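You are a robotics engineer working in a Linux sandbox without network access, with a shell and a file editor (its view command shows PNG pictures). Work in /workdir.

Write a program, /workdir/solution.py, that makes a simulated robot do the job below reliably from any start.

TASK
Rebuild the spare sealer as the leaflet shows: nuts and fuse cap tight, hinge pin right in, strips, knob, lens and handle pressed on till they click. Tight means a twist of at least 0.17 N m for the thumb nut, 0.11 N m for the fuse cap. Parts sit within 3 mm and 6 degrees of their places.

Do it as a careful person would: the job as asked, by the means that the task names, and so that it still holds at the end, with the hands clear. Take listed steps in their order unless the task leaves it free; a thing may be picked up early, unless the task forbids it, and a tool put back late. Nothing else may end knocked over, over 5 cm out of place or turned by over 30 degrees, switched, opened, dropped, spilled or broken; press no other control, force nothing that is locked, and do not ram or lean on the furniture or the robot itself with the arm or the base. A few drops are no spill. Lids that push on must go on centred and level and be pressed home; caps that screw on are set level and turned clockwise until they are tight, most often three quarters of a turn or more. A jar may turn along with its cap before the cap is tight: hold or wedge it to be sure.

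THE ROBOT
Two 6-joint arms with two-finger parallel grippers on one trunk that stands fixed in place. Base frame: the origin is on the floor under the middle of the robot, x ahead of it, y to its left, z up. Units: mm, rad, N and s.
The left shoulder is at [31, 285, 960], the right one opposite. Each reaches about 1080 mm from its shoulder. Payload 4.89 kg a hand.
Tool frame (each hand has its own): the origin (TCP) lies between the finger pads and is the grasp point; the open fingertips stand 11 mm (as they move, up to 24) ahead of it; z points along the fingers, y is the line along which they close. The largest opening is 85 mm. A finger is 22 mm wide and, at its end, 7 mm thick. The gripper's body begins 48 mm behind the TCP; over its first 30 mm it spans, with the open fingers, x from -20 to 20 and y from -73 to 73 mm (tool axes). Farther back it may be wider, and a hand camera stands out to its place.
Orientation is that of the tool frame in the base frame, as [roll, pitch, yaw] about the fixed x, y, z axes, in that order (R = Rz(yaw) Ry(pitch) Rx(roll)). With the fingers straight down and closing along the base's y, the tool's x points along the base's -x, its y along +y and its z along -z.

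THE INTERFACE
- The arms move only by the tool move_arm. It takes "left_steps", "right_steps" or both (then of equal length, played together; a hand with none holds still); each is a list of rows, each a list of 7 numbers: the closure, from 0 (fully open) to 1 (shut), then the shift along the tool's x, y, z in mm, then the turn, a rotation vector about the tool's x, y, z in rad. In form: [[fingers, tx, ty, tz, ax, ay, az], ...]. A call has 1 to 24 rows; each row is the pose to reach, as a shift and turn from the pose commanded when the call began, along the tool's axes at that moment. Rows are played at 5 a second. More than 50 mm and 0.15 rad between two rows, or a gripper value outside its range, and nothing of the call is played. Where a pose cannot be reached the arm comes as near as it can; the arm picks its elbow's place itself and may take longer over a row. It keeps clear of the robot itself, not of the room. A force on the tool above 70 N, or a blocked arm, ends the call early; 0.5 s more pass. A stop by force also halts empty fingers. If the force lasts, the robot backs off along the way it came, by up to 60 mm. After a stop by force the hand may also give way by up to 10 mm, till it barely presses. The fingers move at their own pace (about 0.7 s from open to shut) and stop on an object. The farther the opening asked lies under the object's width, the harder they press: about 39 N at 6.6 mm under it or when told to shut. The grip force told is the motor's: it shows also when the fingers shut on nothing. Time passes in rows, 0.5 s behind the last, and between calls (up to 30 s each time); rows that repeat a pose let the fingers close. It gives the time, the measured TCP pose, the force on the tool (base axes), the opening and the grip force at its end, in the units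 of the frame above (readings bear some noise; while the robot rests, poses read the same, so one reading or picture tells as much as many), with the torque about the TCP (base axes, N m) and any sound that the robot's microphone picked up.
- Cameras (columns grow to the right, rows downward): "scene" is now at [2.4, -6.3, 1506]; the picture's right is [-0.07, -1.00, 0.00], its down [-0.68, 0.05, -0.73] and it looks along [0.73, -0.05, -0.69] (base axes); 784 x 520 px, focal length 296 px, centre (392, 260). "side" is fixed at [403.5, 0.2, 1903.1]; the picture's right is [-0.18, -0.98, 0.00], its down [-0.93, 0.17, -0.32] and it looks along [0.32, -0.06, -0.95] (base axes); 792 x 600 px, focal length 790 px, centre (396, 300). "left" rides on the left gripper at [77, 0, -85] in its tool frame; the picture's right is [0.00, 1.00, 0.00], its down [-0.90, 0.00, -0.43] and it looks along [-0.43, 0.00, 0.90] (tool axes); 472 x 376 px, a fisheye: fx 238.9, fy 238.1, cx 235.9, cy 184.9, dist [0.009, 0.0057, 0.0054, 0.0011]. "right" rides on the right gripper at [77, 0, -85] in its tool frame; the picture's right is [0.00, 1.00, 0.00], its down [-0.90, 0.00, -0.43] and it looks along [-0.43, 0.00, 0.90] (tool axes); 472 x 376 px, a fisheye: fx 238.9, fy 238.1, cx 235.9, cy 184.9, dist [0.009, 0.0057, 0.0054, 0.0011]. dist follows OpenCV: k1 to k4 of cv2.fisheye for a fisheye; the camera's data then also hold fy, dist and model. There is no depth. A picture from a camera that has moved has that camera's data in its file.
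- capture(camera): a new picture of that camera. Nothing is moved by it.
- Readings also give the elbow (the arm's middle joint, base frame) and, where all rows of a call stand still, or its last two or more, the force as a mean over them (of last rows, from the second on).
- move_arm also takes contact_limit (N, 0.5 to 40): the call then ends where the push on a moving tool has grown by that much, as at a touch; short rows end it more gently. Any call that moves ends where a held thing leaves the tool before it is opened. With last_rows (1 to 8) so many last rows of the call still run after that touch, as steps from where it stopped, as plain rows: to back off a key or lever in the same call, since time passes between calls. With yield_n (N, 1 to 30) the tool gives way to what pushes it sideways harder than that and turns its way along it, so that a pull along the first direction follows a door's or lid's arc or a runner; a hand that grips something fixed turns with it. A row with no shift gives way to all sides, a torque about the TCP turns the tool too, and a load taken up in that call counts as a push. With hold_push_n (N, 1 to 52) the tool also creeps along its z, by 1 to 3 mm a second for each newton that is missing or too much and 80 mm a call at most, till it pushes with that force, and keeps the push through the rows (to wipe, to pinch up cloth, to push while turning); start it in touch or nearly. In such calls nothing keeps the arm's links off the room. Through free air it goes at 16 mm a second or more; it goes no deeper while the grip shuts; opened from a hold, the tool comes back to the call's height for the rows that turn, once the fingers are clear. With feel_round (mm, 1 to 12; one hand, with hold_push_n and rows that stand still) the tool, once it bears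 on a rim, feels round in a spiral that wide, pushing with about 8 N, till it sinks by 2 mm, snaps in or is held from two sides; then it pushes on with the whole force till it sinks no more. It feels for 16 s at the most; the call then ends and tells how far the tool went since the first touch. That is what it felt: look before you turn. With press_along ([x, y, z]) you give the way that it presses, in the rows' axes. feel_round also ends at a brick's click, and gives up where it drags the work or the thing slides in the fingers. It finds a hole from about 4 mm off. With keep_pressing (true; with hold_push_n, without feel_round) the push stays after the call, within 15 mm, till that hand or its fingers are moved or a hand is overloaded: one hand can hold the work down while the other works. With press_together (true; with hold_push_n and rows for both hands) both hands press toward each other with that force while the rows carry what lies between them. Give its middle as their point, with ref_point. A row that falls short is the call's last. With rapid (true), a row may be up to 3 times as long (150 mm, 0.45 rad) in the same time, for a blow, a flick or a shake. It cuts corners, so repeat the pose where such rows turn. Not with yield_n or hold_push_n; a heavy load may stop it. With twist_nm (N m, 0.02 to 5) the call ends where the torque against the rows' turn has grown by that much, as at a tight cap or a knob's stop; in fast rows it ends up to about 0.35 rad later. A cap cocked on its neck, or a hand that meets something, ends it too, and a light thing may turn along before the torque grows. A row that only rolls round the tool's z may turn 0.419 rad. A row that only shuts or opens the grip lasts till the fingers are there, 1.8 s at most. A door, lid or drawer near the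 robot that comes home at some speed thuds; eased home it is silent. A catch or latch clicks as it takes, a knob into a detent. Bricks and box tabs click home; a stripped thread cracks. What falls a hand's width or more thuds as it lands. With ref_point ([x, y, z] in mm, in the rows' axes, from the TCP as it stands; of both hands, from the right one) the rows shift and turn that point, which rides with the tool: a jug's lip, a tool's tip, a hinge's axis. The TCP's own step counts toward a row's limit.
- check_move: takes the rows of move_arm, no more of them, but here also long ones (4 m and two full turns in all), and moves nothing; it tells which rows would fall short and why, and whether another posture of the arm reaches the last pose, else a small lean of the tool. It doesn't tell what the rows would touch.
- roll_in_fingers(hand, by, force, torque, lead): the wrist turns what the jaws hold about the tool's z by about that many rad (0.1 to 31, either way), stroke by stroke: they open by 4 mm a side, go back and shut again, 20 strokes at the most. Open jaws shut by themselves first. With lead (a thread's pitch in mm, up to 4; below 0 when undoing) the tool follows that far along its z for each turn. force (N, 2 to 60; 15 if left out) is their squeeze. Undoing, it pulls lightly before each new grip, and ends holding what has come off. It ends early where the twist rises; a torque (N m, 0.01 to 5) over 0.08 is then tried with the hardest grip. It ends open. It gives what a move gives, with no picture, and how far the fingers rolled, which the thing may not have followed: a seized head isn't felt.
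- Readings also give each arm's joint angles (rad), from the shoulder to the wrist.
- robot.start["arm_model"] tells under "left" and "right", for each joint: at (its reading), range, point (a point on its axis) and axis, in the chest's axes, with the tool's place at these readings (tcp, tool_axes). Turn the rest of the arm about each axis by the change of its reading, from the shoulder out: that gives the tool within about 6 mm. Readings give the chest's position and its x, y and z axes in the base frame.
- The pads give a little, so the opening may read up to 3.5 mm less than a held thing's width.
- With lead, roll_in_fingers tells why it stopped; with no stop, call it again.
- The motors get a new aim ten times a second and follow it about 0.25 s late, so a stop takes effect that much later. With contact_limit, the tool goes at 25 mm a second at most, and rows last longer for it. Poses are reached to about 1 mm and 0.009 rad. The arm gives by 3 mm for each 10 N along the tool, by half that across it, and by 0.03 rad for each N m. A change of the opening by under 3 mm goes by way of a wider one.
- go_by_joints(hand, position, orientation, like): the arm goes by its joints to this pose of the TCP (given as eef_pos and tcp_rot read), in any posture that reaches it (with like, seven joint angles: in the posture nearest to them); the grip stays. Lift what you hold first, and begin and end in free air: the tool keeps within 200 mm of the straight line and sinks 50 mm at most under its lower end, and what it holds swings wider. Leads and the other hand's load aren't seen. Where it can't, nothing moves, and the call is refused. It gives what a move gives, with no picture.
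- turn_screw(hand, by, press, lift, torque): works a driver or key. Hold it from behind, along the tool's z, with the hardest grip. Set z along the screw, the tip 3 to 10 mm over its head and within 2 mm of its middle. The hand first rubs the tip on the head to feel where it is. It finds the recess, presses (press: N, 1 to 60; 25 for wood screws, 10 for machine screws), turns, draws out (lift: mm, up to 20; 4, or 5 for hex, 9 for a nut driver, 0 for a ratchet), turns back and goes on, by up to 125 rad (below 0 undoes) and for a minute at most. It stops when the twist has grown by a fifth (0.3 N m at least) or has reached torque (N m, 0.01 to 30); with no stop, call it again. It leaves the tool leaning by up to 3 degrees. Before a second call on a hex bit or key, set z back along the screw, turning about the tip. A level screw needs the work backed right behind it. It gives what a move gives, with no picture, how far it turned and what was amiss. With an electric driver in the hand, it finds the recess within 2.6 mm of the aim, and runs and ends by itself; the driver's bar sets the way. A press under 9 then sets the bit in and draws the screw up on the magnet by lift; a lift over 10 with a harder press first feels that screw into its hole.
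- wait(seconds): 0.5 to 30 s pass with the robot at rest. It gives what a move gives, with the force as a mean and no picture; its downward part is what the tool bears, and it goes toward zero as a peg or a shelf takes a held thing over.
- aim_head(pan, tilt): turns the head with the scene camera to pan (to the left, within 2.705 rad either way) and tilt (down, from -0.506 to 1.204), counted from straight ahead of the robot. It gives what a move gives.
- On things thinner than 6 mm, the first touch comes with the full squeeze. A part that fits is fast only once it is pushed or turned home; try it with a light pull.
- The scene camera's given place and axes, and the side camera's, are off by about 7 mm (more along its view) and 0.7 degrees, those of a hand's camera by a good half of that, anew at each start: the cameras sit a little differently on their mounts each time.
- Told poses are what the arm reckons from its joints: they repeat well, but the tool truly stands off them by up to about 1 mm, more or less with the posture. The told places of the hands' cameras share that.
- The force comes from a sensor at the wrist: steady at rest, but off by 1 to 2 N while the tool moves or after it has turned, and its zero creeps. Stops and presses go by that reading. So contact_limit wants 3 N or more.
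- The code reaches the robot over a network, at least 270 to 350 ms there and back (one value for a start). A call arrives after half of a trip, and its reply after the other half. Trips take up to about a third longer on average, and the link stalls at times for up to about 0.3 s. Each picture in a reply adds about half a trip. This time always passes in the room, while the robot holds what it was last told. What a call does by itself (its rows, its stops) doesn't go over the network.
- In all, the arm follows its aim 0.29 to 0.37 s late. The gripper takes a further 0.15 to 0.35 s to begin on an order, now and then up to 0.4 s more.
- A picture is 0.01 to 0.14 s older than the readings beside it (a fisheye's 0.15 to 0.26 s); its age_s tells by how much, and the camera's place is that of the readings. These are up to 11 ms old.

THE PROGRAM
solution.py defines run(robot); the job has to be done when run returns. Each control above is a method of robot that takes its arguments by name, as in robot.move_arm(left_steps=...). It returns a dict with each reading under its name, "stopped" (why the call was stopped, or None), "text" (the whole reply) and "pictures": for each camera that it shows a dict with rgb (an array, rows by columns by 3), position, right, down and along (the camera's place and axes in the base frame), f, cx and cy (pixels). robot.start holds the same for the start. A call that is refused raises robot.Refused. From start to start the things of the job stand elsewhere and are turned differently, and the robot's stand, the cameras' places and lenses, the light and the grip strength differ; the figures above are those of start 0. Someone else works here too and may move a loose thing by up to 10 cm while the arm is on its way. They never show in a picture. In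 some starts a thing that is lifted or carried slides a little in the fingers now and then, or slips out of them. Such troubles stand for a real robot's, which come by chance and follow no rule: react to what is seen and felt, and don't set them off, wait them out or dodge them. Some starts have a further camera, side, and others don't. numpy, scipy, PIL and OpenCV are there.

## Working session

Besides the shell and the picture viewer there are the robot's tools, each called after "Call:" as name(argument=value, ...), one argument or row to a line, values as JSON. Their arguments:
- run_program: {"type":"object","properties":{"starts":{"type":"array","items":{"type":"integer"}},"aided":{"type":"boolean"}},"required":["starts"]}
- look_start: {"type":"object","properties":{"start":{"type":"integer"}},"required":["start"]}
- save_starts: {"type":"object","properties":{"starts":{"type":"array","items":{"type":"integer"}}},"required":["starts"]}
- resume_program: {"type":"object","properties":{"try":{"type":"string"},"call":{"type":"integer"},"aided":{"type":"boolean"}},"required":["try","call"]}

Start 0 reads:
time: 0.0
left_eef_pos: [529.7, 182.1, 1082.9]
left_tcp_rot: [-3.142, -0.002, 3.14]
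left_force: [0.0, 0.0, 0.0]
left_wrist_torque: [0.0, 0.0, 0.0]
left_finger_gap: 85.3
left_grasp_force: 0.2
left_joint angles: [0.211, 0.051, 0.0, 1.672, 1.721, 1.571, 0.209]
left_elbow: [79.9, 409.0, 1384.0]
right_eef_pos: [545.2, -378.0, 1108.0]
right_tcp_rot: [-3.138, 0.002, 3.142]
right_force: [0.0, 0.0, 0.0]
right_wrist_torque: [0.0, 0.0, 0.0]
right_finger_gap: 85.3
right_grasp_force: 0.1
right_joint angles: [-0.19, -0.052, 0.0, 1.712, 1.662, 1.573, -0.19]
right_elbow: [39.0, -409.1, 1383.8]
chest position: [-0.1, 0.0, 960.1]
chest axes: [[1.0, -0.0004, 0.0], [0.0004, 1.0, 0.0], [0.0, 0.0, 1.0]]
head pan, tilt: [-0.072, 0.754]
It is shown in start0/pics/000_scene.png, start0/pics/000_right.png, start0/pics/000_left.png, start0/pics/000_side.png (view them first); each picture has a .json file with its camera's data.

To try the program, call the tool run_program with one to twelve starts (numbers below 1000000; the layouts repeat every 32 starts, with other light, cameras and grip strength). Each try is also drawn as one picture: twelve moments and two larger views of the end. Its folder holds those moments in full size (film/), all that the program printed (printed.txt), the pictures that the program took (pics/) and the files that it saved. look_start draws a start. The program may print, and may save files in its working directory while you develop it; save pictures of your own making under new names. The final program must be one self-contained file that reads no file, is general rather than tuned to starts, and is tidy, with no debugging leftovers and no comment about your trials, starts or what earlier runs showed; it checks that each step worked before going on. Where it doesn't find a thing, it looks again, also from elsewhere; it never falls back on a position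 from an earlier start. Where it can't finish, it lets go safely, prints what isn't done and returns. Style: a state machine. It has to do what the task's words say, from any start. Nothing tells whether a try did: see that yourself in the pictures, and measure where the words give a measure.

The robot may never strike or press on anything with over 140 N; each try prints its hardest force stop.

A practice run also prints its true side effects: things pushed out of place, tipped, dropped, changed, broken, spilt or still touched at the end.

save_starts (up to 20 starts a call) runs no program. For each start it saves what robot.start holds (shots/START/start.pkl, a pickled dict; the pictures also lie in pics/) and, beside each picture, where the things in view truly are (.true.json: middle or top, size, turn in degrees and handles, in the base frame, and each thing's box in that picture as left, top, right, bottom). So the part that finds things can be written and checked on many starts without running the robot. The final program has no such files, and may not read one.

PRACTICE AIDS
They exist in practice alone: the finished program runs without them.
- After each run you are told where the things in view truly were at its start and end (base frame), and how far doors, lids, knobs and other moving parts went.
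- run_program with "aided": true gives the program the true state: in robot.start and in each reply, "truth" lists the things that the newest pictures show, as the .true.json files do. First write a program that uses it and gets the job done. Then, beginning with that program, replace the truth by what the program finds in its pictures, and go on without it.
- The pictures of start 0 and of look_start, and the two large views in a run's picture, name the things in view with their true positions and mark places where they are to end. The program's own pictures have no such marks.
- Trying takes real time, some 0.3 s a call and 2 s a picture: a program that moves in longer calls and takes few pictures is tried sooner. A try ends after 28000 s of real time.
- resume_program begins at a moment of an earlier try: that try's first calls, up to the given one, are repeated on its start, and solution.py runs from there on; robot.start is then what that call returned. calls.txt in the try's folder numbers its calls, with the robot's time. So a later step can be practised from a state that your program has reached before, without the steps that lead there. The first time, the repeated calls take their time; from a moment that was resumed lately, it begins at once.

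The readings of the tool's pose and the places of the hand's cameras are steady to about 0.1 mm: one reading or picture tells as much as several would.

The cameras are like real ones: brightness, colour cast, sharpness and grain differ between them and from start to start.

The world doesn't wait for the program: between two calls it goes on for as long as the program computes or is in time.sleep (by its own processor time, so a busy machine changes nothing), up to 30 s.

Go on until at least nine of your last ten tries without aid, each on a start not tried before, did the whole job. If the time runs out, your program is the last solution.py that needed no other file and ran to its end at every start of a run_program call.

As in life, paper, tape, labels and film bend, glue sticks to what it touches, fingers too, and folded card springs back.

```bash
cd /workdir; ls -laR . | head -60; nproc; free -g; python3 --version
```

```text
.:
total 16
drwxr-xr-x  4 agent agent 4096 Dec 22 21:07 .
drwxr-xr-x 22 root  root  4096 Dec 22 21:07 ..
drwxr-xr-x  2 agent agent 4096 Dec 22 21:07 pics
drwxr-xr-x  3 agent agent 4096 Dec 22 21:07 start0

./pics:
total 8
drwxr-xr-x 2 agent agent 4096 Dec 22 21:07 .
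drwxr-xr-x 4 agent agent 4096 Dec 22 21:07 ..

./start0:
total 12
drwxr-xr-x 3 agent agent 4096 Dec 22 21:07 .
drwxr-xr-x 4 agent agent 4096 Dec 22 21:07 ..
drwxr-xr-x 2 agent agent 4096 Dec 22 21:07 pics

./start0/pics:
total 1616
drwxr-xr-x 2 agent agent   4096 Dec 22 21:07 .
drwxr-xr-x 3 agent agent   4096 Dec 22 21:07 ..
-rw-r--r-- 1 agent agent    265 Jan  1  1970 000_left.json
-rw-r--r-- 1 agent agent 237151 Jan  1  1970 000_left.png
-rw-r--r-- 1 agent agent    270 Jan  1  1970 000_right.json
-rw-r--r-- 1 agent agent 266024 Jan  1  1970 000_right.png
-rw-r--r-- 1 agent agent    193 Jan  1  1970 000_scene.json
-rw-r--r-- 1 agent agent 539466 Jan  1  1970 000_scene.png
-rw-r--r-- 1 agent agent    195 Jan  1  1970 000_side.json
-rw-r--r-- 1 agent agent 582362 Jan  1  1970 000_side.png
2
               total        used        free      shared  buff/cache   available
Mem:               3           0           3           0           0           3
Swap:              0           0           0
Python 3.13.15
```

View /workdir/start0/pics/000_scene.png

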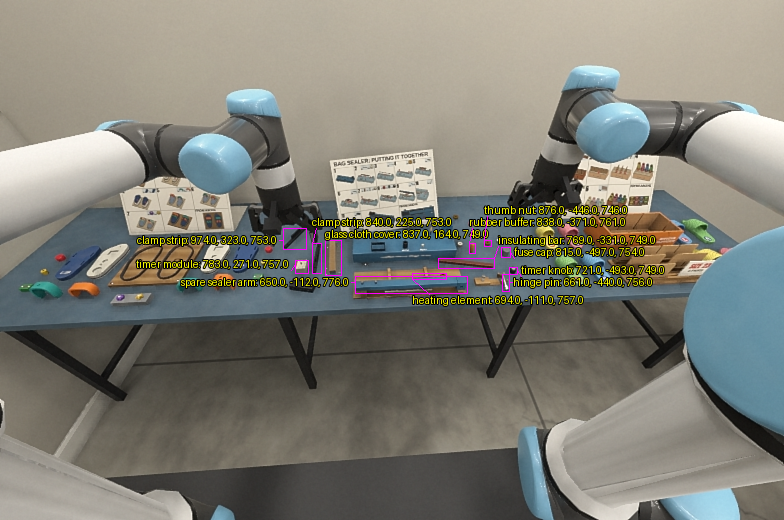

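View /workdir/start0/pics/000_right.png

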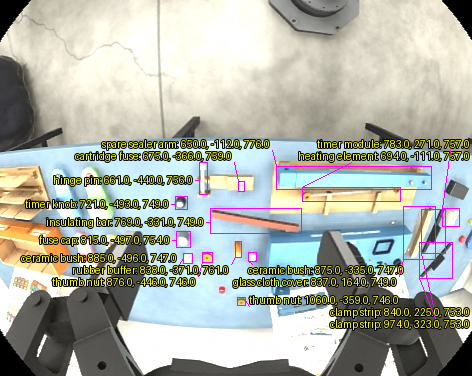

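View /workdir/start0/pics/000_left.png

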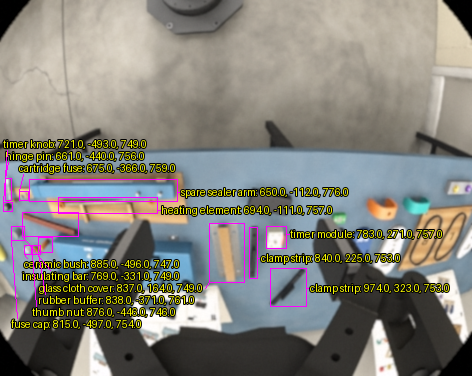

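View /workdir/start0/pics/000_side.png

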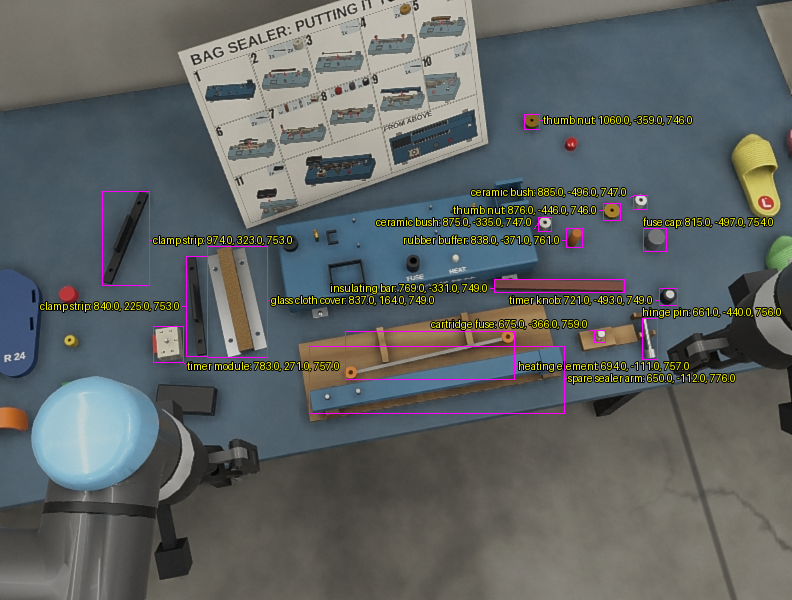

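Call:
save_starts(
  starts=[0,1,2,3,4,5,6,7,8,9,10,11,12,13,14,15,16,17,18,19],
)

```text
shots/0: start.pkl, pics/000_scene.true.json, pics/000_right.true.json, pics/000_left.true.json, pics/000_side.true.json
shots/1: start.pkl, pics/000_scene.true.json, pics/000_right.true.json, pics/000_left.true.json, pics/000_side.true.json
shots/2: start.pkl, pics/000_scene.true.json, pics/000_right.true.json, pics/000_left.true.json, pics/000_side.true.json
shots/3: start.pkl, pics/000_scene.true.json, pics/000_right.true.json, pics/000_left.true.json, pics/000_side.true.json
shots/4: start.pkl, pics/000_scene.true.json, pics/000_right.true.json, pics/000_left.true.json, pics/000_side.true.json
shots/5: start.pkl, pics/000_scene.true.json, pics/000_right.true.json, pics/000_left.true.json, pics/000_side.true.json
shots/6: start.pkl, pics/000_scene.true.json, pics/000_right.true.json, pics/000_left.true.json, pics/000_side.true.json
shots/7: start.pkl, pics/000_scene.true.json, pics/000_right.true.json, pics/000_left.true.json, pics/000_side.true.json
shots/8: start.pkl, pics/000_scene.true.json, pics/000_right.true.json, pics/000_left.true.json, pics/000_side.true.json
shots/9: start.pkl, pics/000_scene.true.json, pics/000_right.true.json, pics/000_left.true.json, pics/000_side.true.json
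shots/10: start.pkl, pics/000_scene.true.json, pics/000_right.true.json, pics/000_left.true.json, pics/000_side.true.json
shots/11: start.pkl, pics/000_scene.true.json, pics/000_right.true.json, pics/000_left.true.json, pics/000_side.true.json
shots/12: start.pkl, pics/000_scene.true.json, pics/000_right.true.json, pics/000_left.true.json, pics/000_side.true.json
shots/13: start.pkl, pics/000_scene.true.json, pics/000_right.true.json, pics/000_left.true.json, pics/000_side.true.json
shots/14: start.pkl, pics/000_scene.true.json, pics/000_right.true.json, pics/000_left.true.json, pics/000_side.true.json
shots/15: start.pkl, pics/000_scene.true.json, pics/000_right.true.json, pics/000_left.true.json, pics/000_side.true.json
shots/16: start.pkl, pics/000_scene.true.json, pics/000_right.true.json, pics/000_left.true.json, pics/000_side.true.json
shots/17: start.pkl, pics/000_scene.true.json, pics/000_right.true.json, pics/000_left.true.json, pics/000_side.true.json
shots/18: start.pkl, pics/000_scene.true.json, pics/000_right.true.json, pics/000_left.true.json, pics/000_side.true.json
shots/19: start.pkl, pics/000_scene.true.json, pics/000_right.true.json, pics/000_left.true.json, pics/000_side.true.json
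```

```bash
cd /workdir; cat start0/pics/*.json; ls -R shots | head -40; pip list 2>/dev/null
```

```text
{"position": [453.1, 182.4, 1167.2], "right": [0.0019, 1.0, 0.0], "down": [0.9037, -0.0018, 0.4281], "along": [0.4281, -0.0007, -0.9037], "f": 238.9, "cx": 235.9, "cy": 184.9, "fy": 238.1, "dist": [0.009, 0.0057, 0.0054, 0.0011], "model": "fisheye", "age_s": 0.218}{"position": [468.0, -376.3, 1191.9], "right": [0.0015, 1.0, -0.0028], "down": [0.9024, -0.0002, 0.4309], "along": [0.4309, -0.0032, -0.9024], "f": 238.9, "cx": 235.9, "cy": 184.9, "fy": 238.1, "dist": [0.009, 0.0057, 0.0054, 0.0011], "model": "fisheye", "age_s": 0.212}{"position": [2.4, -6.3, 1506.0], "right": [-0.0724, -0.9974, 0.0], "down": [-0.6832, 0.0496, -0.7285], "along": [0.7266, -0.0528, -0.685], "f": 295.5, "cx": 392.0, "cy": 260.0, "age_s": 0.026}{"position": [403.5, 0.2, 1903.1], "right": [-0.1823, -0.9832, 0.0], "down": [-0.9309, 0.1726, -0.3218], "along": [0.3164, -0.0587, -0.9468], "f": 789.7, "cx": 396.0, "cy": 300.0, "age_s": 0.039}shots:
0
1
10
11
12
13
14
15
16
17
18
19
2
3
4
5
6
7
8
9

shots/0:
pics
start.pkl

shots/0/pics:
000_left.json
000_left.png
000_left.true.json
000_right.json
000_right.png
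000_right.true.json
000_scene.json
000_scene.png
000_scene.true.json
000_side.json
000_side.png
000_side.true.json
```

```bash
cd /workdir; cat shots/0/pics/000_side.true.json; echo; python3 -c "
import pickle
d=pickle.load(open('shots/0/start.pkl','rb'))
for k,v in d.items():
    if k=='pictures':
        for c,p in v.items(): print(c,{a:(b if a!='rgb' else b.shape) for a,b in p.items()})
    else: print(k,':',v)
import numpy,scipy,cv2,PIL
print(numpy.__version__,scipy.__version__,cv2.__version__,PIL.__version__)
"; python3 -c "help('modules')" 2>/dev/null | head -80; which gcc g++ cc clang
```

```text
{"time_s": 0.0, "things": [{"name": "ceramic bush", "centre": [885.0, -496.0, 747.0], "size": [18.0, 18.0, 14.0], "yaw": -21.0, "tilt": 0, "foot_top_z": [740.0, 754.0], "box": [633, 195, 647, 209]}, {"name": "ceramic bush", "centre": [875.0, -335.0, 747.0], "size": [18.0, 18.0, 14.0], "yaw": -55.0, "tilt": 0, "foot_top_z": [740.0, 754.0], "box": [538, 217, 551, 231]}, {"name": "insulating bar", "centre": [769.0, -331.0, 749.0], "size": [200.0, 14.0, 14.0], "yaw": -101.0, "tilt": 86, "foot_top_z": [740.0, 758.0], "box": [494, 279, 624, 292]}, {"name": "heating element", "centre": [694.0, -111.0, 757.0], "size": [258.0, 18.0, 6.0], "yaw": -88.0, "tilt": 4, "foot_top_z": [746.0, 768.0], "box": [345, 331, 514, 379]}, {"name": "glass cloth cover", "centre": [837.0, 164.0, 749.0], "size": [170.0, 60.0, 17.0], "yaw": 5.0, "tilt": 0, "foot_top_z": [740.0, 757.0], "box": [207, 246, 267, 357]}, {"name": "timer module", "centre": [783.0, 271.0, 757.0], "size": [44.0, 37.0, 35.0], "yaw": 180.0, "tilt": 0, "foot_top_z": [740.0, 775.0], "box": [153, 326, 183, 362]}, {"name": "cartridge fuse", "centre": [675.0, -366.0, 759.0], "size": [10.0, 10.0, 38.0], "yaw": -90.0, "tilt": 0, "foot_top_z":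 [740.0, 778.0], "box": [594, 330, 605, 342]}, {"name": "rubber buffer", "centre": [838.0, -371.0, 761.0], "size": [16.0, 16.0, 42.0], "yaw": 0.0, "tilt": 0, "foot_top_z": [740.0, 782.0], "box": [566, 228, 582, 247]}, {"name": "spare sealer arm", "centre": [650.0, -112.0, 776.0], "size": [367.0, 30.0, 52.0], "yaw": -90.0, "tilt": 0, "foot_top_z": [750.0, 802.0], "box": [309, 346, 564, 413]}, {"name": "hinge pin", "centre": [661.0, -440.0, 756.0], "size": [16.0, 61.0, 16.0], "yaw": -87.0, "tilt": 19, "foot_top_z": [738.0, 773.0], "box": [642, 318, 657, 359]}, {"name": "thumb nut", "centre": [1060.0, -359.0, 746.0], "size": [25.0, 25.0, 13.0], "yaw": 96.0, "tilt": 0, "foot_top_z": [740.0, 753.0], "box": [524, 114, 539, 129]}, {"name": "thumb nut", "centre": [876.0, -446.0, 746.0], "size": [25.0, 25.0, 13.0], "yaw": -41.0, "tilt": 0, "foot_top_z": [740.0, 753.0], "box": [603, 203, 620, 220]}, {"name": "clamp strip", "centre": [840.0, 225.0, 753.0], "size": [160.0, 14.0, 27.0], "yaw": 0.0, "tilt": 0, "foot_top_z": [740.0, 767.0], "box": [186, 256, 207, 356]}, {"name": "clamp strip", "centre": [974.0, 323.0, 753.0], "size": [160.0, 14.0, 27.0], "yaw": -26.0, "tilt": 0, "foot_top_z": [740.0, 767.0], "box": [102, 191, 149, 285]}, {"name": "timer knob", "centre": [721.0, -493.0, 749.0], "size": [23.0, 23.0, 18.0], "yaw": 157.0, "tilt": 0, "foot_top_z": [740.0, 758.0], "box": [659, 288, 677, 305]}, {"name": "fuse cap", "centre": [815.0, -497.0, 754.0], "size": [28.0, 28.0, 28.0], "yaw": 40.0, "tilt": 0, "foot_top_z": [740.0, 768.0], "box": [643, 228, 666, 251]}]}
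stopped : None
text : time: 0.0
left_eef_pos: [529.7, 182.1, 1082.9]
left_tcp_rot: [-3.142, -0.002, 3.14]
left_force: [0.0, 0.0, 0.0]
left_wrist_torque: [0.0, 0.0, 0.0]
left_finger_gap: 85.3
left_grasp_force: 0.2
left_joint angles: [0.211, 0.051, 0.0, 1.672, 1.721, 1.571, 0.209]
left_elbow: [79.9, 409.0, 1384.0]
right_eef_pos: [545.2, -378.0, 1108.0]
right_tcp_rot: [-3.138, 0.002, 3.142]
right_force: [0.0, 0.0, 0.0]
right_wrist_torque: [0.0, 0.0, 0.0]
right_finger_gap: 85.3
right_grasp_force: 0.1
right_joint angles: [-0.19, -0.052, 0.0, 1.712, 1.662, 1.573, -0.19]
right_elbow: [39.0, -409.1, 1383.8]
chest position: [-0.1, 0.0, 960.1]
chest axes: [[1.0, -0.0004, 0.0], [0.0004, 1.0, 0.0], [0.0, 0.0, 1.0]]
head pan, tilt: [-0.072, 0.754]
time : 0.0
left_eef_pos : [529.7, 182.1, 1082.9]
left_tcp_rot : [-3.142, -0.002, 3.14]
left_force : [0.0, 0.0, 0.0]
left_wrist_torque : [0.0, 0.0, 0.0]
left_finger_gap : 85.3
left_grasp_force : 0.2
left_joint angles : [0.211, 0.051, 0.0, 1.672, 1.721, 1.571, 0.209]
left_elbow : [79.9, 409.0, 1384.0]
right_eef_pos : [545.2, -378.0, 1108.0]
right_tcp_rot : [-3.138, 0.002, 3.142]
right_force : [0.0, 0.0, 0.0]
right_wrist_torque : [0.0, 0.0, 0.0]
right_finger_gap : 85.3
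right_grasp_force : 0.1
right_joint angles : [-0.19, -0.052, 0.0, 1.712, 1.662, 1.573, -0.19]
right_elbow : [39.0, -409.1, 1383.8]
chest position : [-0.1, 0.0, 960.1]
chest axes : [[1.0, -0.0004, 0.0], [0.0004, 1.0, 0.0], [0.0, 0.0, 1.0]]
head pan, tilt : [-0.072, 0.754]
scene {'position': array([   2.4,   -6.3, 1506. ]), 'right': array([-0.0724, -0.9974,  0.    ]), 'down': array([-0.6832,  0.0496, -0.7285]), 'along': array([ 0.7266, -0.0528, -0.685 ]), 'f': 295.5, 'cx': 392.0, 'cy': 260.0, 'age_s': 0.026, 'rgb': (520, 784, 3)}
right {'position': array([ 468. , -376.3, 1191.9]), 'right': array([ 0.0015,  1.    , -0.0028]), 'down': array([ 9.024e-01, -2.000e-04,  4.309e-01]), 'along': array([ 0.4309, -0.0032, -0.9024]), 'f': 238.9, 'cx': 235.9, 'cy': 184.9, 'fy': 238.1, 'dist': array([0.009 , 0.0057, 0.0054, 0.0011]), 'model': 'fisheye', 'age_s': 0.212, 'rgb': (376, 472, 3)}
left {'position': array([ 453.1,  182.4, 1167.2]), 'right': array([0.0019, 1.    , 0.    ]), 'down': array([ 0.9037, -0.0018,  0.4281]), 'along': array([ 4.281e-01, -7.000e-04, -9.037e-01]), 'f': 238.9, 'cx': 235.9, 'cy': 184.9, 'fy': 238.1, 'dist': array([0.009 , 0.0057, 0.0054, 0.0011]), 'model': 'fisheye', 'age_s': 0.218, 'rgb': (376, 472, 3)}
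side {'position': array([4.0350e+02, 2.0000e-01, 1.9031e+03]), 'right': array([-0.1823, -0.9832,  0.    ]), 'down': array([-0.9309,  0.1726, -0.3218]), 'along': array([ 0.3164, -0.0587, -0.9468]), 'f': 789.7, 'cx': 396.0, 'cy': 300.0, 'age_s': 0.039, 'rgb': (600, 792, 3)}
arm_model : {'left': {'at': [0.21066, 0.05096, 0.0, 1.67203, 1.72142, 1.57097, 0.21014], 'range': [[-2.96706, 2.96706], [-1.65806, 1.95477], [0.0, 0.0], [0.03491, 2.86234], [-1.15192, 4.76475], [-2.96706, 2.96706], [-3.05433, 3.05433]], 'point': [[60.0, 420.0, 0.0], [31.2, 285.0, 0.0], [31.2, 285.0, 0.0], [79.7, 408.6, 424.4], [458.6, 327.6, 365.0], [432.1, 203.4, 365.0], [529.7, 182.6, 264.8]], 'axis': [[0.0, 0.0, -1.0], [0.2091, 0.9779, 0.0], [0.0, 0.0, 0.0], [0.2091, 0.9779, 0.0], [-0.2091, -0.9779, 0.0], [0.9779, -0.2091, -0.0017], [0.0016, -0.0005, 1.0]], 'slides': [False, False, False, False, False, False, False], 'tcp': [529.5, 182.6, 122.8], 'tool_axes': [[-1.0, 0.0006, 0.0016], [0.0006, 1.0, 0.0005], [-0.0016, 0.0005, -1.0]]}, 'right': {'at': [-0.19076, -0.05288, 0.0, 1.71252, 1.66155, 1.57307, -0.19094], 'range': [[-2.96706, 2.96706], [-1.65806, 1.95477], [0.0, 0.0], [0.03491, 2.86234], [-1.15192, 4.76475], [-2.96706, 2.96706], [-3.05433, 3.05433]], 'point': [[60.0, -420.0, 0.0], [86.2, -284.5, 0.0], [86.2, -284.5, 0.0], [39.2, -408.9, 424.4], [422.6, -482.9, 389.7], [446.7, -358.2, 389.7], [545.1, -377.5, 289.9]], 'axis': [[0.0, 0.0, 1.0], [0.1897, 0.9818, 0.0], [0.0, 0.0, 0.0], [0.1897, 0.9818, 0.0], [-0.1897, -0.9818, 0.0], [-0.9818, 0.1897, -0.0021], [0.0017, -0.0026, -1.0]], 'slides': [False, False, False, False, False, False, False], 'tcp': [545.3, -377.8, 147.8], 'tool_axes': [[-1.0, -0.0001, -0.0017], [-0.0001, 1.0, -0.0026], [0.0017, -0.0026, -1.0]]}}
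2.3.5 1.16.1 4.12.0 12.3.0

Please wait a moment while I gather a list of all available modules...

OpenGL              _stat               fcntl               readline
PIL                 _statistics         filecmp             reprlib
__future__          _string             fileinput           resource
__hello__           _strptime           fnmatch             rlcompleter
__phello__          _struct             fractions           robot_link
_abc                _suggestions        fsspec              runpy
_aix_support        _symtable           ftplib              sched
_android_support    _sysconfig          functools           scipy
_apple_support      _sysconfigdata__linux_x86_64-linux-gnu gc                  secrets
_ast                _testbuffer         genericpath         select
_asyncio            _testcapi           getopt              selectors
_bisect             _testclinic         getpass             shelve
_blake2             _testclinic_limited gettext             shlex
_bz2                _testexternalinspection glfw                shutil
_codecs             _testimportmultiple glob                signal
_codecs_cn          _testinternalcapi   graphlib            site
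_codecs_hk          _testlimitedcapi    grp                 smtplib
_codecs_iso2022     _testmultiphase     gzip                socket
_codecs_jp          _testsinglephase    hashlib             socketserver
_codecs_kr          _thread             heapq               sqlite3
_codecs_tw          _threading_local    hmac                sre_compile
_collections        _tokenize           html                sre_constants
_collections_abc    _tracemalloc        http                sre_parse
_colorize           _typing             idlelib             ssl
_compat_pickle      _uuid               imaplib             stat
_compression        _warnings           importlib           statistics
_contextvars        _weakref            importlib_resources string
_csv                _weakrefset         inspect             stringprep
_ctypes             _xxtestfuzz         io                  struct
_ctypes_test        _zoneinfo           ipaddress           subprocess
_curses             abc                 itertools           symtable
_curses_panel       absl                json                sys
_datetime           antigravity         keyword             sysconfig
_dbm                argparse            linecache           syslog
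_decimal            array               locale              tabnanny
_elementtree        ast                 logging             tarfile
_functools          asyncio             lzma                tempfile
_gdbm               atexit              mailbox             termios
_hashlib            base64              marshal             test
_heapq              bdb                 math                textwrap
_imp                binascii            mimetypes           this
_interpchannels     bisect              mmap                threading
_interpqueues       builtins            modulefinder        time
_interpreters       bz2                 mujoco              timeit
_io                 cProfile            multiprocessing     tkinter
_ios_support        calendar            netrc               token
_json               cmath               ntpath              tokenize
_locale             cmd                 nturl2path          tomllib
_lsprof             code                numbers             trace
_lzma               codecs              numpy               traceback
_markupbase         codeop              opcode              tracemalloc
_md5                collections         operator            tty
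_multibytecodec     colorsys            optparse            turtle
_multiprocessing    compileall          os                  turtledemo
_opcode             concurrent          pathlib             types
_opcode_metadata    configparser        pdb                 typing
_operator           contextlib          pickle              typing_extensions
_osx_support        contextvars         pickletools         unicodedata
_pickle             copy                pkgutil             unittest
_posixshmem         copyreg             platform            urllib
_posixsubprocess    csv                 plistlib            uuid
_py_abc             ctypes              poplib              venv
_pydatetime         curses              posix               warnings
_pydecimal          cv2                 posixpath           wave
_pyio               dataclasses         pprint              weakref
_pylong             datetime            profile             webbrowser
_pyrepl             dbm                 pstats              wsgiref
_queue              decimal             pty                 xml
_random             difflib             pwd                 xmlrpc
_sha1               dis                 py_compile          xxlimited
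_sha2               doctest             pyclbr              xxlimited_35
_sha3               email               pydoc               xxsubtype
_signal             encodings           pydoc_data          zipapp
_sitebuiltins       ensurepip           pyexpat             zipfile
_socket             enum                queue               zipimport
_sqlite3            errno               quopri              zipp
_sre                etils               random              zlibwhich: no gcc in (/usr/local/sbin:/usr/local/bin:/usr/sbin:/usr/bin:/sbin:/bin)
which: no g++ in (/usr/local/sbin:/usr/local/bin:/usr/sbin:/usr/bin:/sbin:/bin)
which: no cc in (/usr/local/sbin:/usr/local/bin:/usr/sbin:/usr/bin:/sbin:/bin)
which: no clang in (/usr/local/sbin:/usr/local/bin:/usr/sbin:/usr/bin:/sbin:/bin)
```

Call:
save_starts(
  starts=[20,21,22,23,24,25,26,27,28,29,30,31],
)

```text
shots/20: start.pkl, pics/000_scene.true.json, pics/000_right.true.json, pics/000_left.true.json, pics/000_side.true.json
shots/21: start.pkl, pics/000_scene.true.json, pics/000_right.true.json, pics/000_left.true.json, pics/000_side.true.json
shots/22: start.pkl, pics/000_scene.true.json, pics/000_right.true.json, pics/000_left.true.json, pics/000_side.true.json
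shots/23: start.pkl, pics/000_scene.true.json, pics/000_right.true.json, pics/000_left.true.json, pics/000_side.true.json
shots/24: start.pkl, pics/000_scene.true.json, pics/000_right.true.json, pics/000_left.true.json, pics/000_side.true.json
shots/25: start.pkl, pics/000_scene.true.json, pics/000_right.true.json, pics/000_left.true.json, pics/000_side.true.json
shots/26: start.pkl, pics/000_scene.true.json, pics/000_right.true.json, pics/000_left.true.json, pics/000_side.true.json
shots/27: start.pkl, pics/000_scene.true.json, pics/000_right.true.json, pics/000_left.true.json, pics/000_side.true.json
shots/28: start.pkl, pics/000_scene.true.json, pics/000_right.true.json, pics/000_left.true.json, pics/000_side.true.json
shots/29: start.pkl, pics/000_scene.true.json, pics/000_right.true.json, pics/000_left.true.json, pics/000_side.true.json
shots/30: start.pkl, pics/000_scene.true.json, pics/000_right.true.json, pics/000_left.true.json, pics/000_side.true.json
shots/31: start.pkl, pics/000_scene.true.json, pics/000_right.true.json, pics/000_left.true.json, pics/000_side.true.json
```

```bash
cd /workdir; cat > /tmp/a.py <<'E'
import json,glob,pickle
for s in range(32):
    th={}
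    for f in sorted(glob.glob(f'shots/{s}/pics/*.true.json')):
        for t in json.load(open(f))['things']:
            th[(t['name'],tuple(t['centre']))]=t
    d=pickle.load(open(f'shots/{s}/start.pkl','rb'))
    print('== start',s,list(d['pictures']),d['chest position'],d['left_eef_pos'],d['right_eef_pos'], d['chest axes'][0])
    if s<8:
      for k in sorted(th):
        t=th[k]; print('  ',t['name'],t['centre'],t['size'],t['yaw'],t['tilt'],t['foot_top_z'],{a:b for a,b in t.items() if a not in('name','centre','size','yaw','tilt','foot_top_z','box')})
E
python3 /tmp/a.py
```

```text
== start 0 ['scene', 'right', 'left', 'side'] [-0.1, 0.0, 960.1] [529.7, 182.1, 1082.9] [545.2, -378.0, 1108.0] [1.0, -0.0004, 0.0]
   cartridge fuse [675.0, -366.0, 759.0] [10.0, 10.0, 38.0] -90.0 0 [740.0, 778.0] {}
   ceramic bush [875.0, -335.0, 747.0] [18.0, 18.0, 14.0] -55.0 0 [740.0, 754.0] {}
   ceramic bush [885.0, -496.0, 747.0] [18.0, 18.0, 14.0] -21.0 0 [740.0, 754.0] {}
   clamp strip [840.0, 225.0, 753.0] [160.0, 14.0, 27.0] 0.0 0 [740.0, 767.0] {}
   clamp strip [974.0, 323.0, 753.0] [160.0, 14.0, 27.0] -26.0 0 [740.0, 767.0] {}
   fuse cap [815.0, -497.0, 754.0] [28.0, 28.0, 28.0] 40.0 0 [740.0, 768.0] {}
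   glass cloth cover [837.0, 164.0, 749.0] [170.0, 60.0, 17.0] 5.0 0 [740.0, 757.0] {}
   heating element [694.0, -111.0, 757.0] [258.0, 18.0, 6.0] -88.0 4 [746.0, 768.0] {}
   hinge pin [661.0, -440.0, 756.0] [16.0, 61.0, 16.0] -87.0 19 [738.0, 773.0] {}
   insulating bar [769.0, -331.0, 749.0] [200.0, 14.0, 14.0] -101.0 86 [740.0, 758.0] {}
   rubber buffer [838.0, -371.0, 761.0] [16.0, 16.0, 42.0] 0.0 0 [740.0, 782.0] {}
   spare sealer arm [650.0, -112.0, 776.0] [367.0, 30.0, 52.0] -90.0 0 [750.0, 802.0] {}
   thumb nut [876.0, -446.0, 746.0] [25.0, 25.0, 13.0] -41.0 0 [740.0, 753.0] {}
   thumb nut [1060.0, -359.0, 746.0] [25.0, 25.0, 13.0] 96.0 0 [740.0, 753.0] {}
   timer knob [721.0, -493.0, 749.0] [23.0, 23.0, 18.0] 157.0 0 [740.0, 758.0] {}
   timer module [783.0, 271.0, 757.0] [44.0, 37.0, 35.0] 180.0 0 [740.0, 775.0] {}
== start 1 ['scene', 'right', 'left', 'side'] [0.0, -0.3, 960.1] [472.5, 46.3, 1101.4] [559.3, -320.6, 1112.2] [1.0, -0.0004, 0.0]
   cartridge fuse [742.0, -449.0, 759.0] [10.0, 10.0, 38.0] 44.0 0 [740.0, 778.0] {}
   ceramic bush [682.0, -534.0, 747.0] [18.0, 18.0, 14.0] -72.0 0 [740.0, 754.0] {}
   ceramic bush [824.0, -580.0, 747.0] [18.0, 18.0, 14.0] 149.0 0 [740.0, 754.0] {}
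   clamp strip [752.0, 274.0, 753.0] [160.0, 14.0, 27.0] 171.0 0 [740.0, 767.0] {}
   clamp strip [840.0, 193.0, 753.0] [160.0, 14.0, 27.0] 13.0 0 [740.0, 767.0] {}
   fuse cap [941.0, -499.0, 754.0] [28.0, 28.0, 28.0] -115.0 0 [740.0, 768.0] {}
   glass cloth cover [887.0, 93.0, 749.0] [170.0, 60.0, 17.0] -163.0 0 [740.0, 757.0] {}
   heating element [710.0, -200.0, 761.0] [258.0, 18.0, 6.0] -86.0 0 [758.0, 764.0] {}
   hinge pin [656.0, -454.0, 749.0] [16.0, 61.0, 16.0] -93.0 11 [738.0, 759.0] {}
   insulating bar [762.0, -123.0, 747.0] [200.0, 14.0, 14.0] -88.0 0 [740.0, 754.0] {}
   rubber buffer [987.0, -319.0, 761.0] [16.0, 16.0, 42.0] -79.0 0 [740.0, 782.0] {}
   spare sealer arm [650.0, -162.0, 776.0] [367.0, 30.0, 52.0] -90.0 0 [750.0, 802.0] {}
   thumb nut [814.0, -433.0, 746.0] [25.0, 25.0, 13.0] 110.0 0 [740.0, 753.0] {}
   thumb nut [828.0, -384.0, 746.0] [25.0, 25.0, 13.0] -92.0 0 [740.0, 753.0] {}
   timer knob [830.0, -495.0, 749.0] [23.0, 23.0, 18.0] -105.0 0 [740.0, 758.0] {}
   timer module [740.0, 93.0, 757.0] [44.0, 37.0, 35.0] 29.0 0 [740.0, 775.0] {}
== start 2 ['scene', 'right', 'left', 'side'] [-0.1, -0.1, 960.2] [539.8, 150.4, 1119.4] [616.1, -278.6, 1026.8] [1.0, -0.0004, 0.0]
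   cartridge fuse [694.0, -463.0, 759.0] [10.0, 10.0, 38.0] 73.0 0 [740.0, 778.0] {}
   ceramic bush [762.0, -255.0, 747.0] [18.0, 18.0, 14.0] 116.0 0 [740.0, 754.0] {}
   ceramic bush [1050.0, -396.0, 747.0] [18.0, 18.0, 14.0] -55.0 0 [740.0, 754.0] {}
   clamp strip [704.0, 235.0, 753.0] [160.0, 14.0, 27.0] -5.0 0 [740.0, 767.0] {}
   clamp strip [965.0, 311.0, 753.0] [160.0, 14.0, 27.0] 13.0 0 [740.0, 767.0] {}
   fuse cap [748.0, -384.0, 754.0] [28.0, 28.0, 28.0] -151.0 0 [740.0, 768.0] {}
   glass cloth cover [912.0, 145.0, 749.0] [170.0, 60.0, 17.0] -22.0 0 [740.0, 757.0] {}
   heating element [702.0, -110.0, 761.0] [258.0, 18.0, 6.0] -90.0 0 [758.0, 764.0] {}
   hinge pin [750.0, -471.0, 746.0] [16.0, 61.0, 16.0] -128.0 12 [734.0, 758.0] {}
   insulating bar [740.0, -110.0, 765.0] [200.0, 14.0, 14.0] -90.0 0 [758.0, 772.0] {}
   rubber buffer [940.0, -347.0, 761.0] [16.0, 16.0, 42.0] 55.0 0 [740.0, 782.0] {}
   spare sealer arm [650.0, -112.0, 776.0] [367.0, 30.0, 52.0] -90.0 0 [750.0, 802.0] {}
   thumb nut [799.0, -337.0, 746.0] [25.0, 25.0, 13.0] -74.0 0 [740.0, 753.0] {}
   thumb nut [896.0, -449.0, 746.0] [25.0, 25.0, 13.0] -129.0 0 [740.0, 753.0] {}
   timer knob [739.0, -571.0, 749.0] [23.0, 23.0, 18.0] 148.0 0 [740.0, 758.0] {}
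   timer module [742.0, 159.0, 757.0] [44.0, 37.0, 35.0] -119.0 0 [740.0, 775.0] {}
== start 3 ['scene', 'right', 'left', 'side'] [-0.2, 0.1, 960.0] [659.2, 279.2, 1029.6] [572.6, -240.0, 1122.3] [1.0, -0.0004, 0.0]
   cartridge fuse [617.0, -312.0, 759.0] [10.0, 10.0, 38.0] 125.0 0 [740.0, 778.0] {}
   ceramic bush [785.0, -92.0, 747.0] [18.0, 18.0, 14.0] 28.0 0 [740.0, 754.0] {}
   ceramic bush [1050.0, -414.0, 747.0] [18.0, 18.0, 14.0] -154.0 0 [740.0, 754.0] {}
   clamp strip [806.0, 265.0, 753.0] [160.0, 14.0, 27.0] -2.0 0 [740.0, 767.0] {}
   clamp strip [845.0, 309.0, 753.0] [160.0, 14.0, 27.0] 8.0 0 [740.0, 767.0] {}
   fuse cap [954.0, -337.0, 754.0] [28.0, 28.0, 28.0] 95.0 0 [740.0, 768.0] {}
   glass cloth cover [819.0, 168.0, 749.0] [170.0, 60.0, 17.0] -14.0 0 [740.0, 757.0] {}
   heating element [709.0, -61.0, 761.0] [258.0, 18.0, 6.0] -93.0 0 [758.0, 764.0] {}
   hinge pin [647.0, -406.0, 746.0] [16.0, 61.0, 16.0] -101.0 12 [734.0, 758.0] {}
   insulating bar [916.0, -264.0, 747.0] [200.0, 14.0, 14.0] 177.0 90 [740.0, 754.0] {}
   rubber buffer [758.0, -545.0, 761.0] [16.0, 16.0, 42.0] 9.0 0 [740.0, 782.0] {}
   spare sealer arm [650.0, -62.0, 776.0] [367.0, 30.0, 52.0] -90.0 0 [750.0, 802.0] {}
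   thumb nut [879.0, -384.0, 746.0] [25.0, 25.0, 13.0] -56.0 0 [740.0, 753.0] {}
   thumb nut [905.0, -299.0, 746.0] [25.0, 25.0, 13.0] -104.0 0 [740.0, 753.0] {}
   timer knob [736.0, -371.0, 749.0] [23.0, 23.0, 18.0] -93.0 0 [740.0, 758.0] {}
   timer module [828.0, 383.0, 757.0] [44.0, 37.0, 35.0] 132.0 0 [740.0, 775.0] {}
== start 4 ['scene', 'right', 'left', 'side'] [-0.1, -0.0, 959.8] [630.1, 250.9, 1034.7] [561.2, -337.4, 1114.4] [1.0, -0.0004, 0.0]
   cartridge fuse [848.0, -345.0, 759.0] [10.0, 10.0, 38.0] 66.0 0 [740.0, 778.0] {}
   ceramic bush [719.0, -501.0, 747.0] [18.0, 18.0, 14.0] -104.0 0 [740.0, 754.0] {}
   ceramic bush [768.0, -358.0, 747.0] [18.0, 18.0, 14.0] -112.0 0 [740.0, 754.0] {}
   clamp strip [863.0, 348.0, 753.0] [160.0, 14.0, 27.0] 169.0 0 [740.0, 767.0] {}
   clamp strip [937.0, 278.0, 753.0] [160.0, 14.0, 27.0] -1.0 0 [740.0, 767.0] {}
   fuse cap [849.0, -412.0, 754.0] [28.0, 28.0, 28.0] -79.0 0 [740.0, 768.0] {}
   glass cloth cover [852.0, 184.0, 749.0] [170.0, 60.0, 17.0] 12.0 0 [740.0, 757.0] {}
   heating element [706.0, -100.0, 761.0] [258.0, 18.0, 6.0] -93.0 0 [758.0, 764.0] {}
   hinge pin [646.0, -362.0, 746.0] [16.0, 61.0, 16.0] -153.0 12 [734.0, 758.0] {}
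   insulating bar [773.0, 135.0, 761.0] [200.0, 14.0, 14.0] 95.0 8 [740.0, 783.0] {}
   rubber buffer [963.0, -142.0, 761.0] [16.0, 16.0, 42.0] -7.0 0 [740.0, 782.0] {}
   spare sealer arm [650.0, -62.0, 776.0] [367.0, 30.0, 52.0] -90.0 0 [750.0, 802.0] {}
   thumb nut [771.0, -283.0, 746.0] [25.0, 25.0, 13.0] -159.0 0 [740.0, 753.0] {}
   thumb nut [959.0, -404.0, 746.0] [25.0, 25.0, 13.0] -99.0 0 [740.0, 753.0] {}
   timer knob [759.0, -457.0, 749.0] [23.0, 23.0, 18.0] -100.0 0 [740.0, 758.0] {}
   timer module [679.0, 198.0, 757.0] [44.0, 37.0, 35.0] 55.0 0 [740.0, 775.0] {}
== start 5 ['scene', 'right', 'left', 'side'] [-0.0, -0.0, 960.1] [554.2, 83.2, 1086.0] [491.9, -393.3, 1039.3] [1.0, 0.0, 0.0]
   cartridge fuse [738.0, -523.0, 759.0] [10.0, 10.0, 38.0] 9.0 0 [740.0, 778.0] {}
   ceramic bush [649.0, -578.0, 747.0] [18.0, 18.0, 14.0] -149.0 0 [740.0, 754.0] {}
   ceramic bush [962.0, -262.0, 747.0] [18.0, 18.0, 14.0] 172.0 0 [740.0, 754.0] {}
   clamp strip [706.0, 110.0, 753.0] [160.0, 14.0, 27.0] -4.0 0 [740.0, 767.0] {}
   clamp strip [879.0, 247.0, 753.0] [160.0, 14.0, 27.0] 10.0 0 [740.0, 767.0] {}
   fuse cap [853.0, -442.0, 754.0] [28.0, 28.0, 28.0] -137.0 0 [740.0, 768.0] {}
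   glass cloth cover [985.0, 75.0, 749.0] [170.0, 60.0, 17.0] 166.0 0 [740.0, 757.0] {}
   heating element [703.0, -190.0, 761.0] [258.0, 18.0, 6.0] -94.0 0 [758.0, 764.0] {}
   hinge pin [679.0, -540.0, 757.0] [16.0, 61.0, 16.0] -90.0 0 [749.0, 765.0] {}
   insulating bar [746.0, -114.0, 762.0] [200.0, 14.0, 14.0] -90.0 6 [746.0, 779.0] {}
   rubber buffer [784.0, -231.0, 761.0] [16.0, 16.0, 42.0] -39.0 0 [740.0, 782.0] {}
   spare sealer arm [650.0, -211.0, 776.0] [367.0, 30.0, 52.0] -90.0 0 [750.0, 802.0] {}
   thumb nut [783.0, -444.0, 746.0] [25.0, 25.0, 13.0] -94.0 0 [740.0, 753.0] {}
   thumb nut [871.0, -506.0, 746.0] [25.0, 25.0, 13.0] 67.0 0 [740.0, 753.0] {}
   timer knob [768.0, -577.0, 749.0] [23.0, 23.0, 18.0] -57.0 0 [740.0, 758.0] {}
   timer module [721.0, 50.0, 757.0] [44.0, 37.0, 35.0] -82.0 0 [740.0, 775.0] {}
== start 6 ['scene', 'right', 'left', 'side'] [0.2, -0.0, 960.1] [689.2, 265.8, 1043.3] [604.7, -284.0, 1100.5] [1.0, -0.0004, 0.0]
   cartridge fuse [628.0, -228.0, 759.0] [10.0, 10.0, 38.0] 15.0 0 [740.0, 778.0] {}
   ceramic bush [837.0, -371.0, 747.0] [18.0, 18.0, 14.0] -144.0 0 [740.0, 754.0] {}
   ceramic bush [877.0, -332.0, 747.0] [18.0, 18.0, 14.0] 91.0 0 [740.0, 754.0] {}
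   clamp strip [830.0, 328.0, 753.0] [160.0, 14.0, 27.0] -1.0 0 [740.0, 767.0] {}
   clamp strip [924.0, 397.0, 753.0] [160.0, 14.0, 27.0] 12.0 0 [740.0, 767.0] {}
   fuse cap [823.0, -253.0, 754.0] [28.0, 28.0, 28.0] 144.0 0 [740.0, 768.0] {}
   glass cloth cover [901.0, 246.0, 749.0] [170.0, 60.0, 17.0] 20.0 0 [740.0, 757.0] {}
   heating element [719.0, -8.0, 761.0] [258.0, 18.0, 6.0] -90.0 0 [758.0, 764.0] {}
   hinge pin [683.0, -306.0, 753.0] [16.0, 61.0, 16.0] 58.0 11 [740.0, 767.0] {}
   insulating bar [990.0, 99.0, 747.0] [200.0, 14.0, 14.0] 91.0 0 [740.0, 754.0] {}
   rubber buffer [974.0, -138.0, 761.0] [16.0, 16.0, 42.0] 71.0 0 [740.0, 782.0] {}
   spare sealer arm [650.0, -12.0, 776.0] [367.0, 30.0, 52.0] -90.0 0 [750.0, 802.0] {}
   thumb nut [743.0, -258.0, 746.0] [25.0, 25.0, 13.0] -78.0 0 [740.0, 753.0] {}
   thumb nut [890.0, -294.0, 746.0] [25.0, 25.0, 13.0] -89.0 0 [740.0, 753.0] {}
   timer knob [836.0, -441.0, 749.0] [23.0, 23.0, 18.0] -5.0 0 [740.0, 758.0] {}
   timer module [620.0, 265.0, 757.0] [44.0, 37.0, 35.0] 19.0 0 [740.0, 775.0] {}
== start 7 ['scene', 'right', 'left', 'side'] [-0.2, 0.0, 960.2] [579.5, 391.0, 1081.8] [551.3, -101.3, 1105.0] [1.0, -0.0004, 0.0]
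   cartridge fuse [600.0, -72.0, 759.0] [10.0, 10.0, 38.0] -50.0 0 [740.0, 778.0] {}
   ceramic bush [778.0, -210.0, 747.0] [18.0, 18.0, 14.0] -156.0 0 [740.0, 754.0] {}
   ceramic bush [900.0, -145.0, 747.0] [18.0, 18.0, 14.0] -56.0 0 [740.0, 754.0] {}
   clamp strip [834.0, 555.0, 753.0] [160.0, 14.0, 27.0] -21.0 0 [740.0, 767.0] {}
   clamp strip [928.0, 626.0, 753.0] [160.0, 14.0, 27.0] 170.0 0 [740.0, 767.0] {}
   fuse cap [934.0, -228.0, 754.0] [28.0, 28.0, 28.0] 147.0 0 [740.0, 768.0] {}
   glass cloth cover [842.0, 459.0, 749.0] [170.0, 60.0, 17.0] -7.0 0 [740.0, 757.0] {}
   heating element [702.0, 190.0, 761.0] [258.0, 18.0, 6.0] -90.0 0 [758.0, 764.0] {}
   hinge pin [664.0, -217.0, 746.0] [16.0, 61.0, 16.0] -104.0 12 [734.0, 758.0] {}
   insulating bar [749.0, 64.0, 758.0] [200.0, 14.0, 14.0] 100.0 7 [740.0, 777.0] {}
   rubber buffer [631.0, -255.0, 761.0] [16.0, 16.0, 42.0] 114.0 0 [740.0, 782.0] {}
   spare sealer arm [650.0, 188.0, 776.0] [367.0, 30.0, 52.0] -90.0 0 [750.0, 802.0] {}
   thumb nut [778.0, -161.0, 746.0] [25.0, 25.0, 13.0] -86.0 0 [740.0, 753.0] {}
   thumb nut [811.0, -60.0, 746.0] [25.0, 25.0, 13.0] -16.0 0 [740.0, 753.0] {}
   timer knob [838.0, -326.0, 749.0] [23.0, 23.0, 18.0] 43.0 0 [740.0, 758.0] {}
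   timer module [624.0, 488.0, 757.0] [44.0, 37.0, 35.0] -52.0 0 [740.0, 775.0] {}
== start 8 ['scene', 'right', 'left', 'side'] [-0.1, -0.1, 960.0] [550.0, 108.8, 1092.0] [516.5, -354.8, 1046.5] [1.0, 0.0, 0.0]
== start 9 ['scene', 'right', 'left', 'side'] [0.2, 0.1, 959.9] [474.3, -22.6, 1109.8] [430.6, -628.9, 1079.1] [1.0, 0.0, 0.0]
== start 10 ['scene', 'right', 'left', 'side'] [0.1, -0.0, 960.1] [556.6, 66.5, 1066.6] [664.2, -433.1, 1104.8] [1.0, -0.0004, 0.0]
== start 11 ['scene', 'right', 'left', 'side'] [-0.1, 0.1, 960.0] [561.6, 579.0, 1037.8] [560.6, 12.4, 1042.2] [1.0, 0.0, 0.0]
== start 12 ['scene', 'right', 'left', 'side'] [0.1, -0.2, 959.9] [545.9, 287.2, 1131.8] [602.0, -332.1, 1031.7] [1.0, -0.0004, 0.0]
== start 13 ['scene', 'right', 'left', 'side'] [-0.1, -0.0, 960.2] [414.2, 551.6, 1038.6] [554.9, 78.9, 1033.0] [1.0, 0.0002, 0.0]
== start 14 ['scene', 'right', 'left', 'side'] [0.1, -0.0, 959.9] [618.5, 234.1, 1046.9] [654.8, -314.5, 1077.0] [1.0, -0.0004, 0.0]
== start 15 ['scene', 'right', 'left', 'side'] [0.1, 0.0, 960.2] [529.5, 185.4, 1046.6] [665.4, -388.8, 1032.0] [1.0, -0.0004, 0.0]
== start 16 ['scene', 'right', 'left', 'side'] [0.2, -0.2, 960.0] [548.4, 115.3, 1103.5] [548.0, -260.5, 1115.4] [1.0, -0.0004, 0.0]
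== start 17 ['scene', 'right', 'left', 'side'] [-0.2, 0.2, 960.0] [578.1, 198.8, 1024.9] [604.2, -286.8, 1043.2] [1.0, -0.0004, 0.0]
== start 18 ['scene', 'right', 'left', 'side'] [-0.0, 0.0, 959.8] [691.3, 251.9, 1035.6] [621.5, -288.7, 1058.7] [1.0, -0.0004, 0.0]
== start 19 ['scene', 'right', 'left', 'side'] [0.0, -0.0, 960.0] [609.3, 157.6, 1039.8] [589.1, -253.4, 1075.8] [1.0, -0.0004, 0.0]
== start 20 ['scene', 'right', 'left', 'side'] [-0.2, -0.2, 960.0] [546.5, 124.9, 1051.4] [509.7, -232.1, 1048.1] [1.0, -0.0004, 0.0]
== start 21 ['scene', 'right', 'left', 'side'] [-0.2, 0.0, 959.9] [578.2, 211.3, 1092.1] [527.5, -189.3, 1079.9] [1.0, 0.0, 0.0]
== start 22 ['scene', 'right', 'left', 'side'] [-0.1, -0.1, 959.9] [510.8, 334.3, 1044.1] [549.2, -111.1, 1042.7] [1.0, -0.0004, 0.0]
== start 23 ['scene', 'right', 'left', 'side'] [0.1, 0.1, 960.0] [562.6, 255.2, 1121.7] [564.3, -228.0, 1026.2] [1.0, -0.0004, 0.0]
== start 24 ['scene', 'right', 'left', 'side'] [-0.0, -0.1, 960.0] [630.5, 149.9, 1052.8] [540.2, -326.8, 1070.6] [1.0, 0.0, 0.0]
== start 25 ['scene', 'right', 'left', 'side'] [0.0, 0.1, 960.0] [591.0, 186.2, 1076.9] [599.3, -454.1, 1094.0] [1.0, -0.0004, 0.0]
== start 26 ['scene', 'right', 'left', 'side'] [-0.0, -0.0, 960.0] [530.1, 297.5, 1072.7] [642.0, -238.7, 1095.0] [1.0, -0.0004, 0.0]
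== start 27 ['scene', 'right', 'left', 'side'] [-0.0, 0.1, 959.9] [580.1, 315.5, 1074.4] [594.0, -198.0, 1071.1] [1.0, -0.0004, 0.0]
== start 28 ['scene', 'right', 'left', 'side'] [0.0, 0.2, 960.0] [554.6, 81.9, 1071.3] [503.2, -327.5, 1076.2] [1.0, 0.0, 0.0]
== start 29 ['scene', 'right', 'left', 'side'] [-0.0, -0.0, 959.9] [540.5, 149.9, 1072.4] [571.1, -359.2, 1118.6] [1.0, 0.0, 0.0]
== start 30 ['scene', 'right', 'left', 'side'] [-0.0, 0.2, 959.9] [534.8, 165.8, 1028.3] [594.7, -249.1, 1100.3] [1.0, -0.0004, 0.0]
== start 31 ['scene', 'right', 'left', 'side'] [0.1, -0.1, 960.1] [605.3, 365.9, 1028.9] [526.5, -190.8, 1113.8] [1.0, -0.0004, 0.0]
```

```bash
cd /workdir; mkdir -p v; python3 -c "
from PIL import Image
im=Image.open('shots/0/pics/000_side.png'); print(im.size)
im.crop((80,100,720,440)).resize((1920,1020),Image.LANCZOS).save('v/a.png')
im.crop((170,0,500,230)).resize((1650,1150),Image.LANCZOS).save('v/b.png')
"
```

```text
(792, 600)
```

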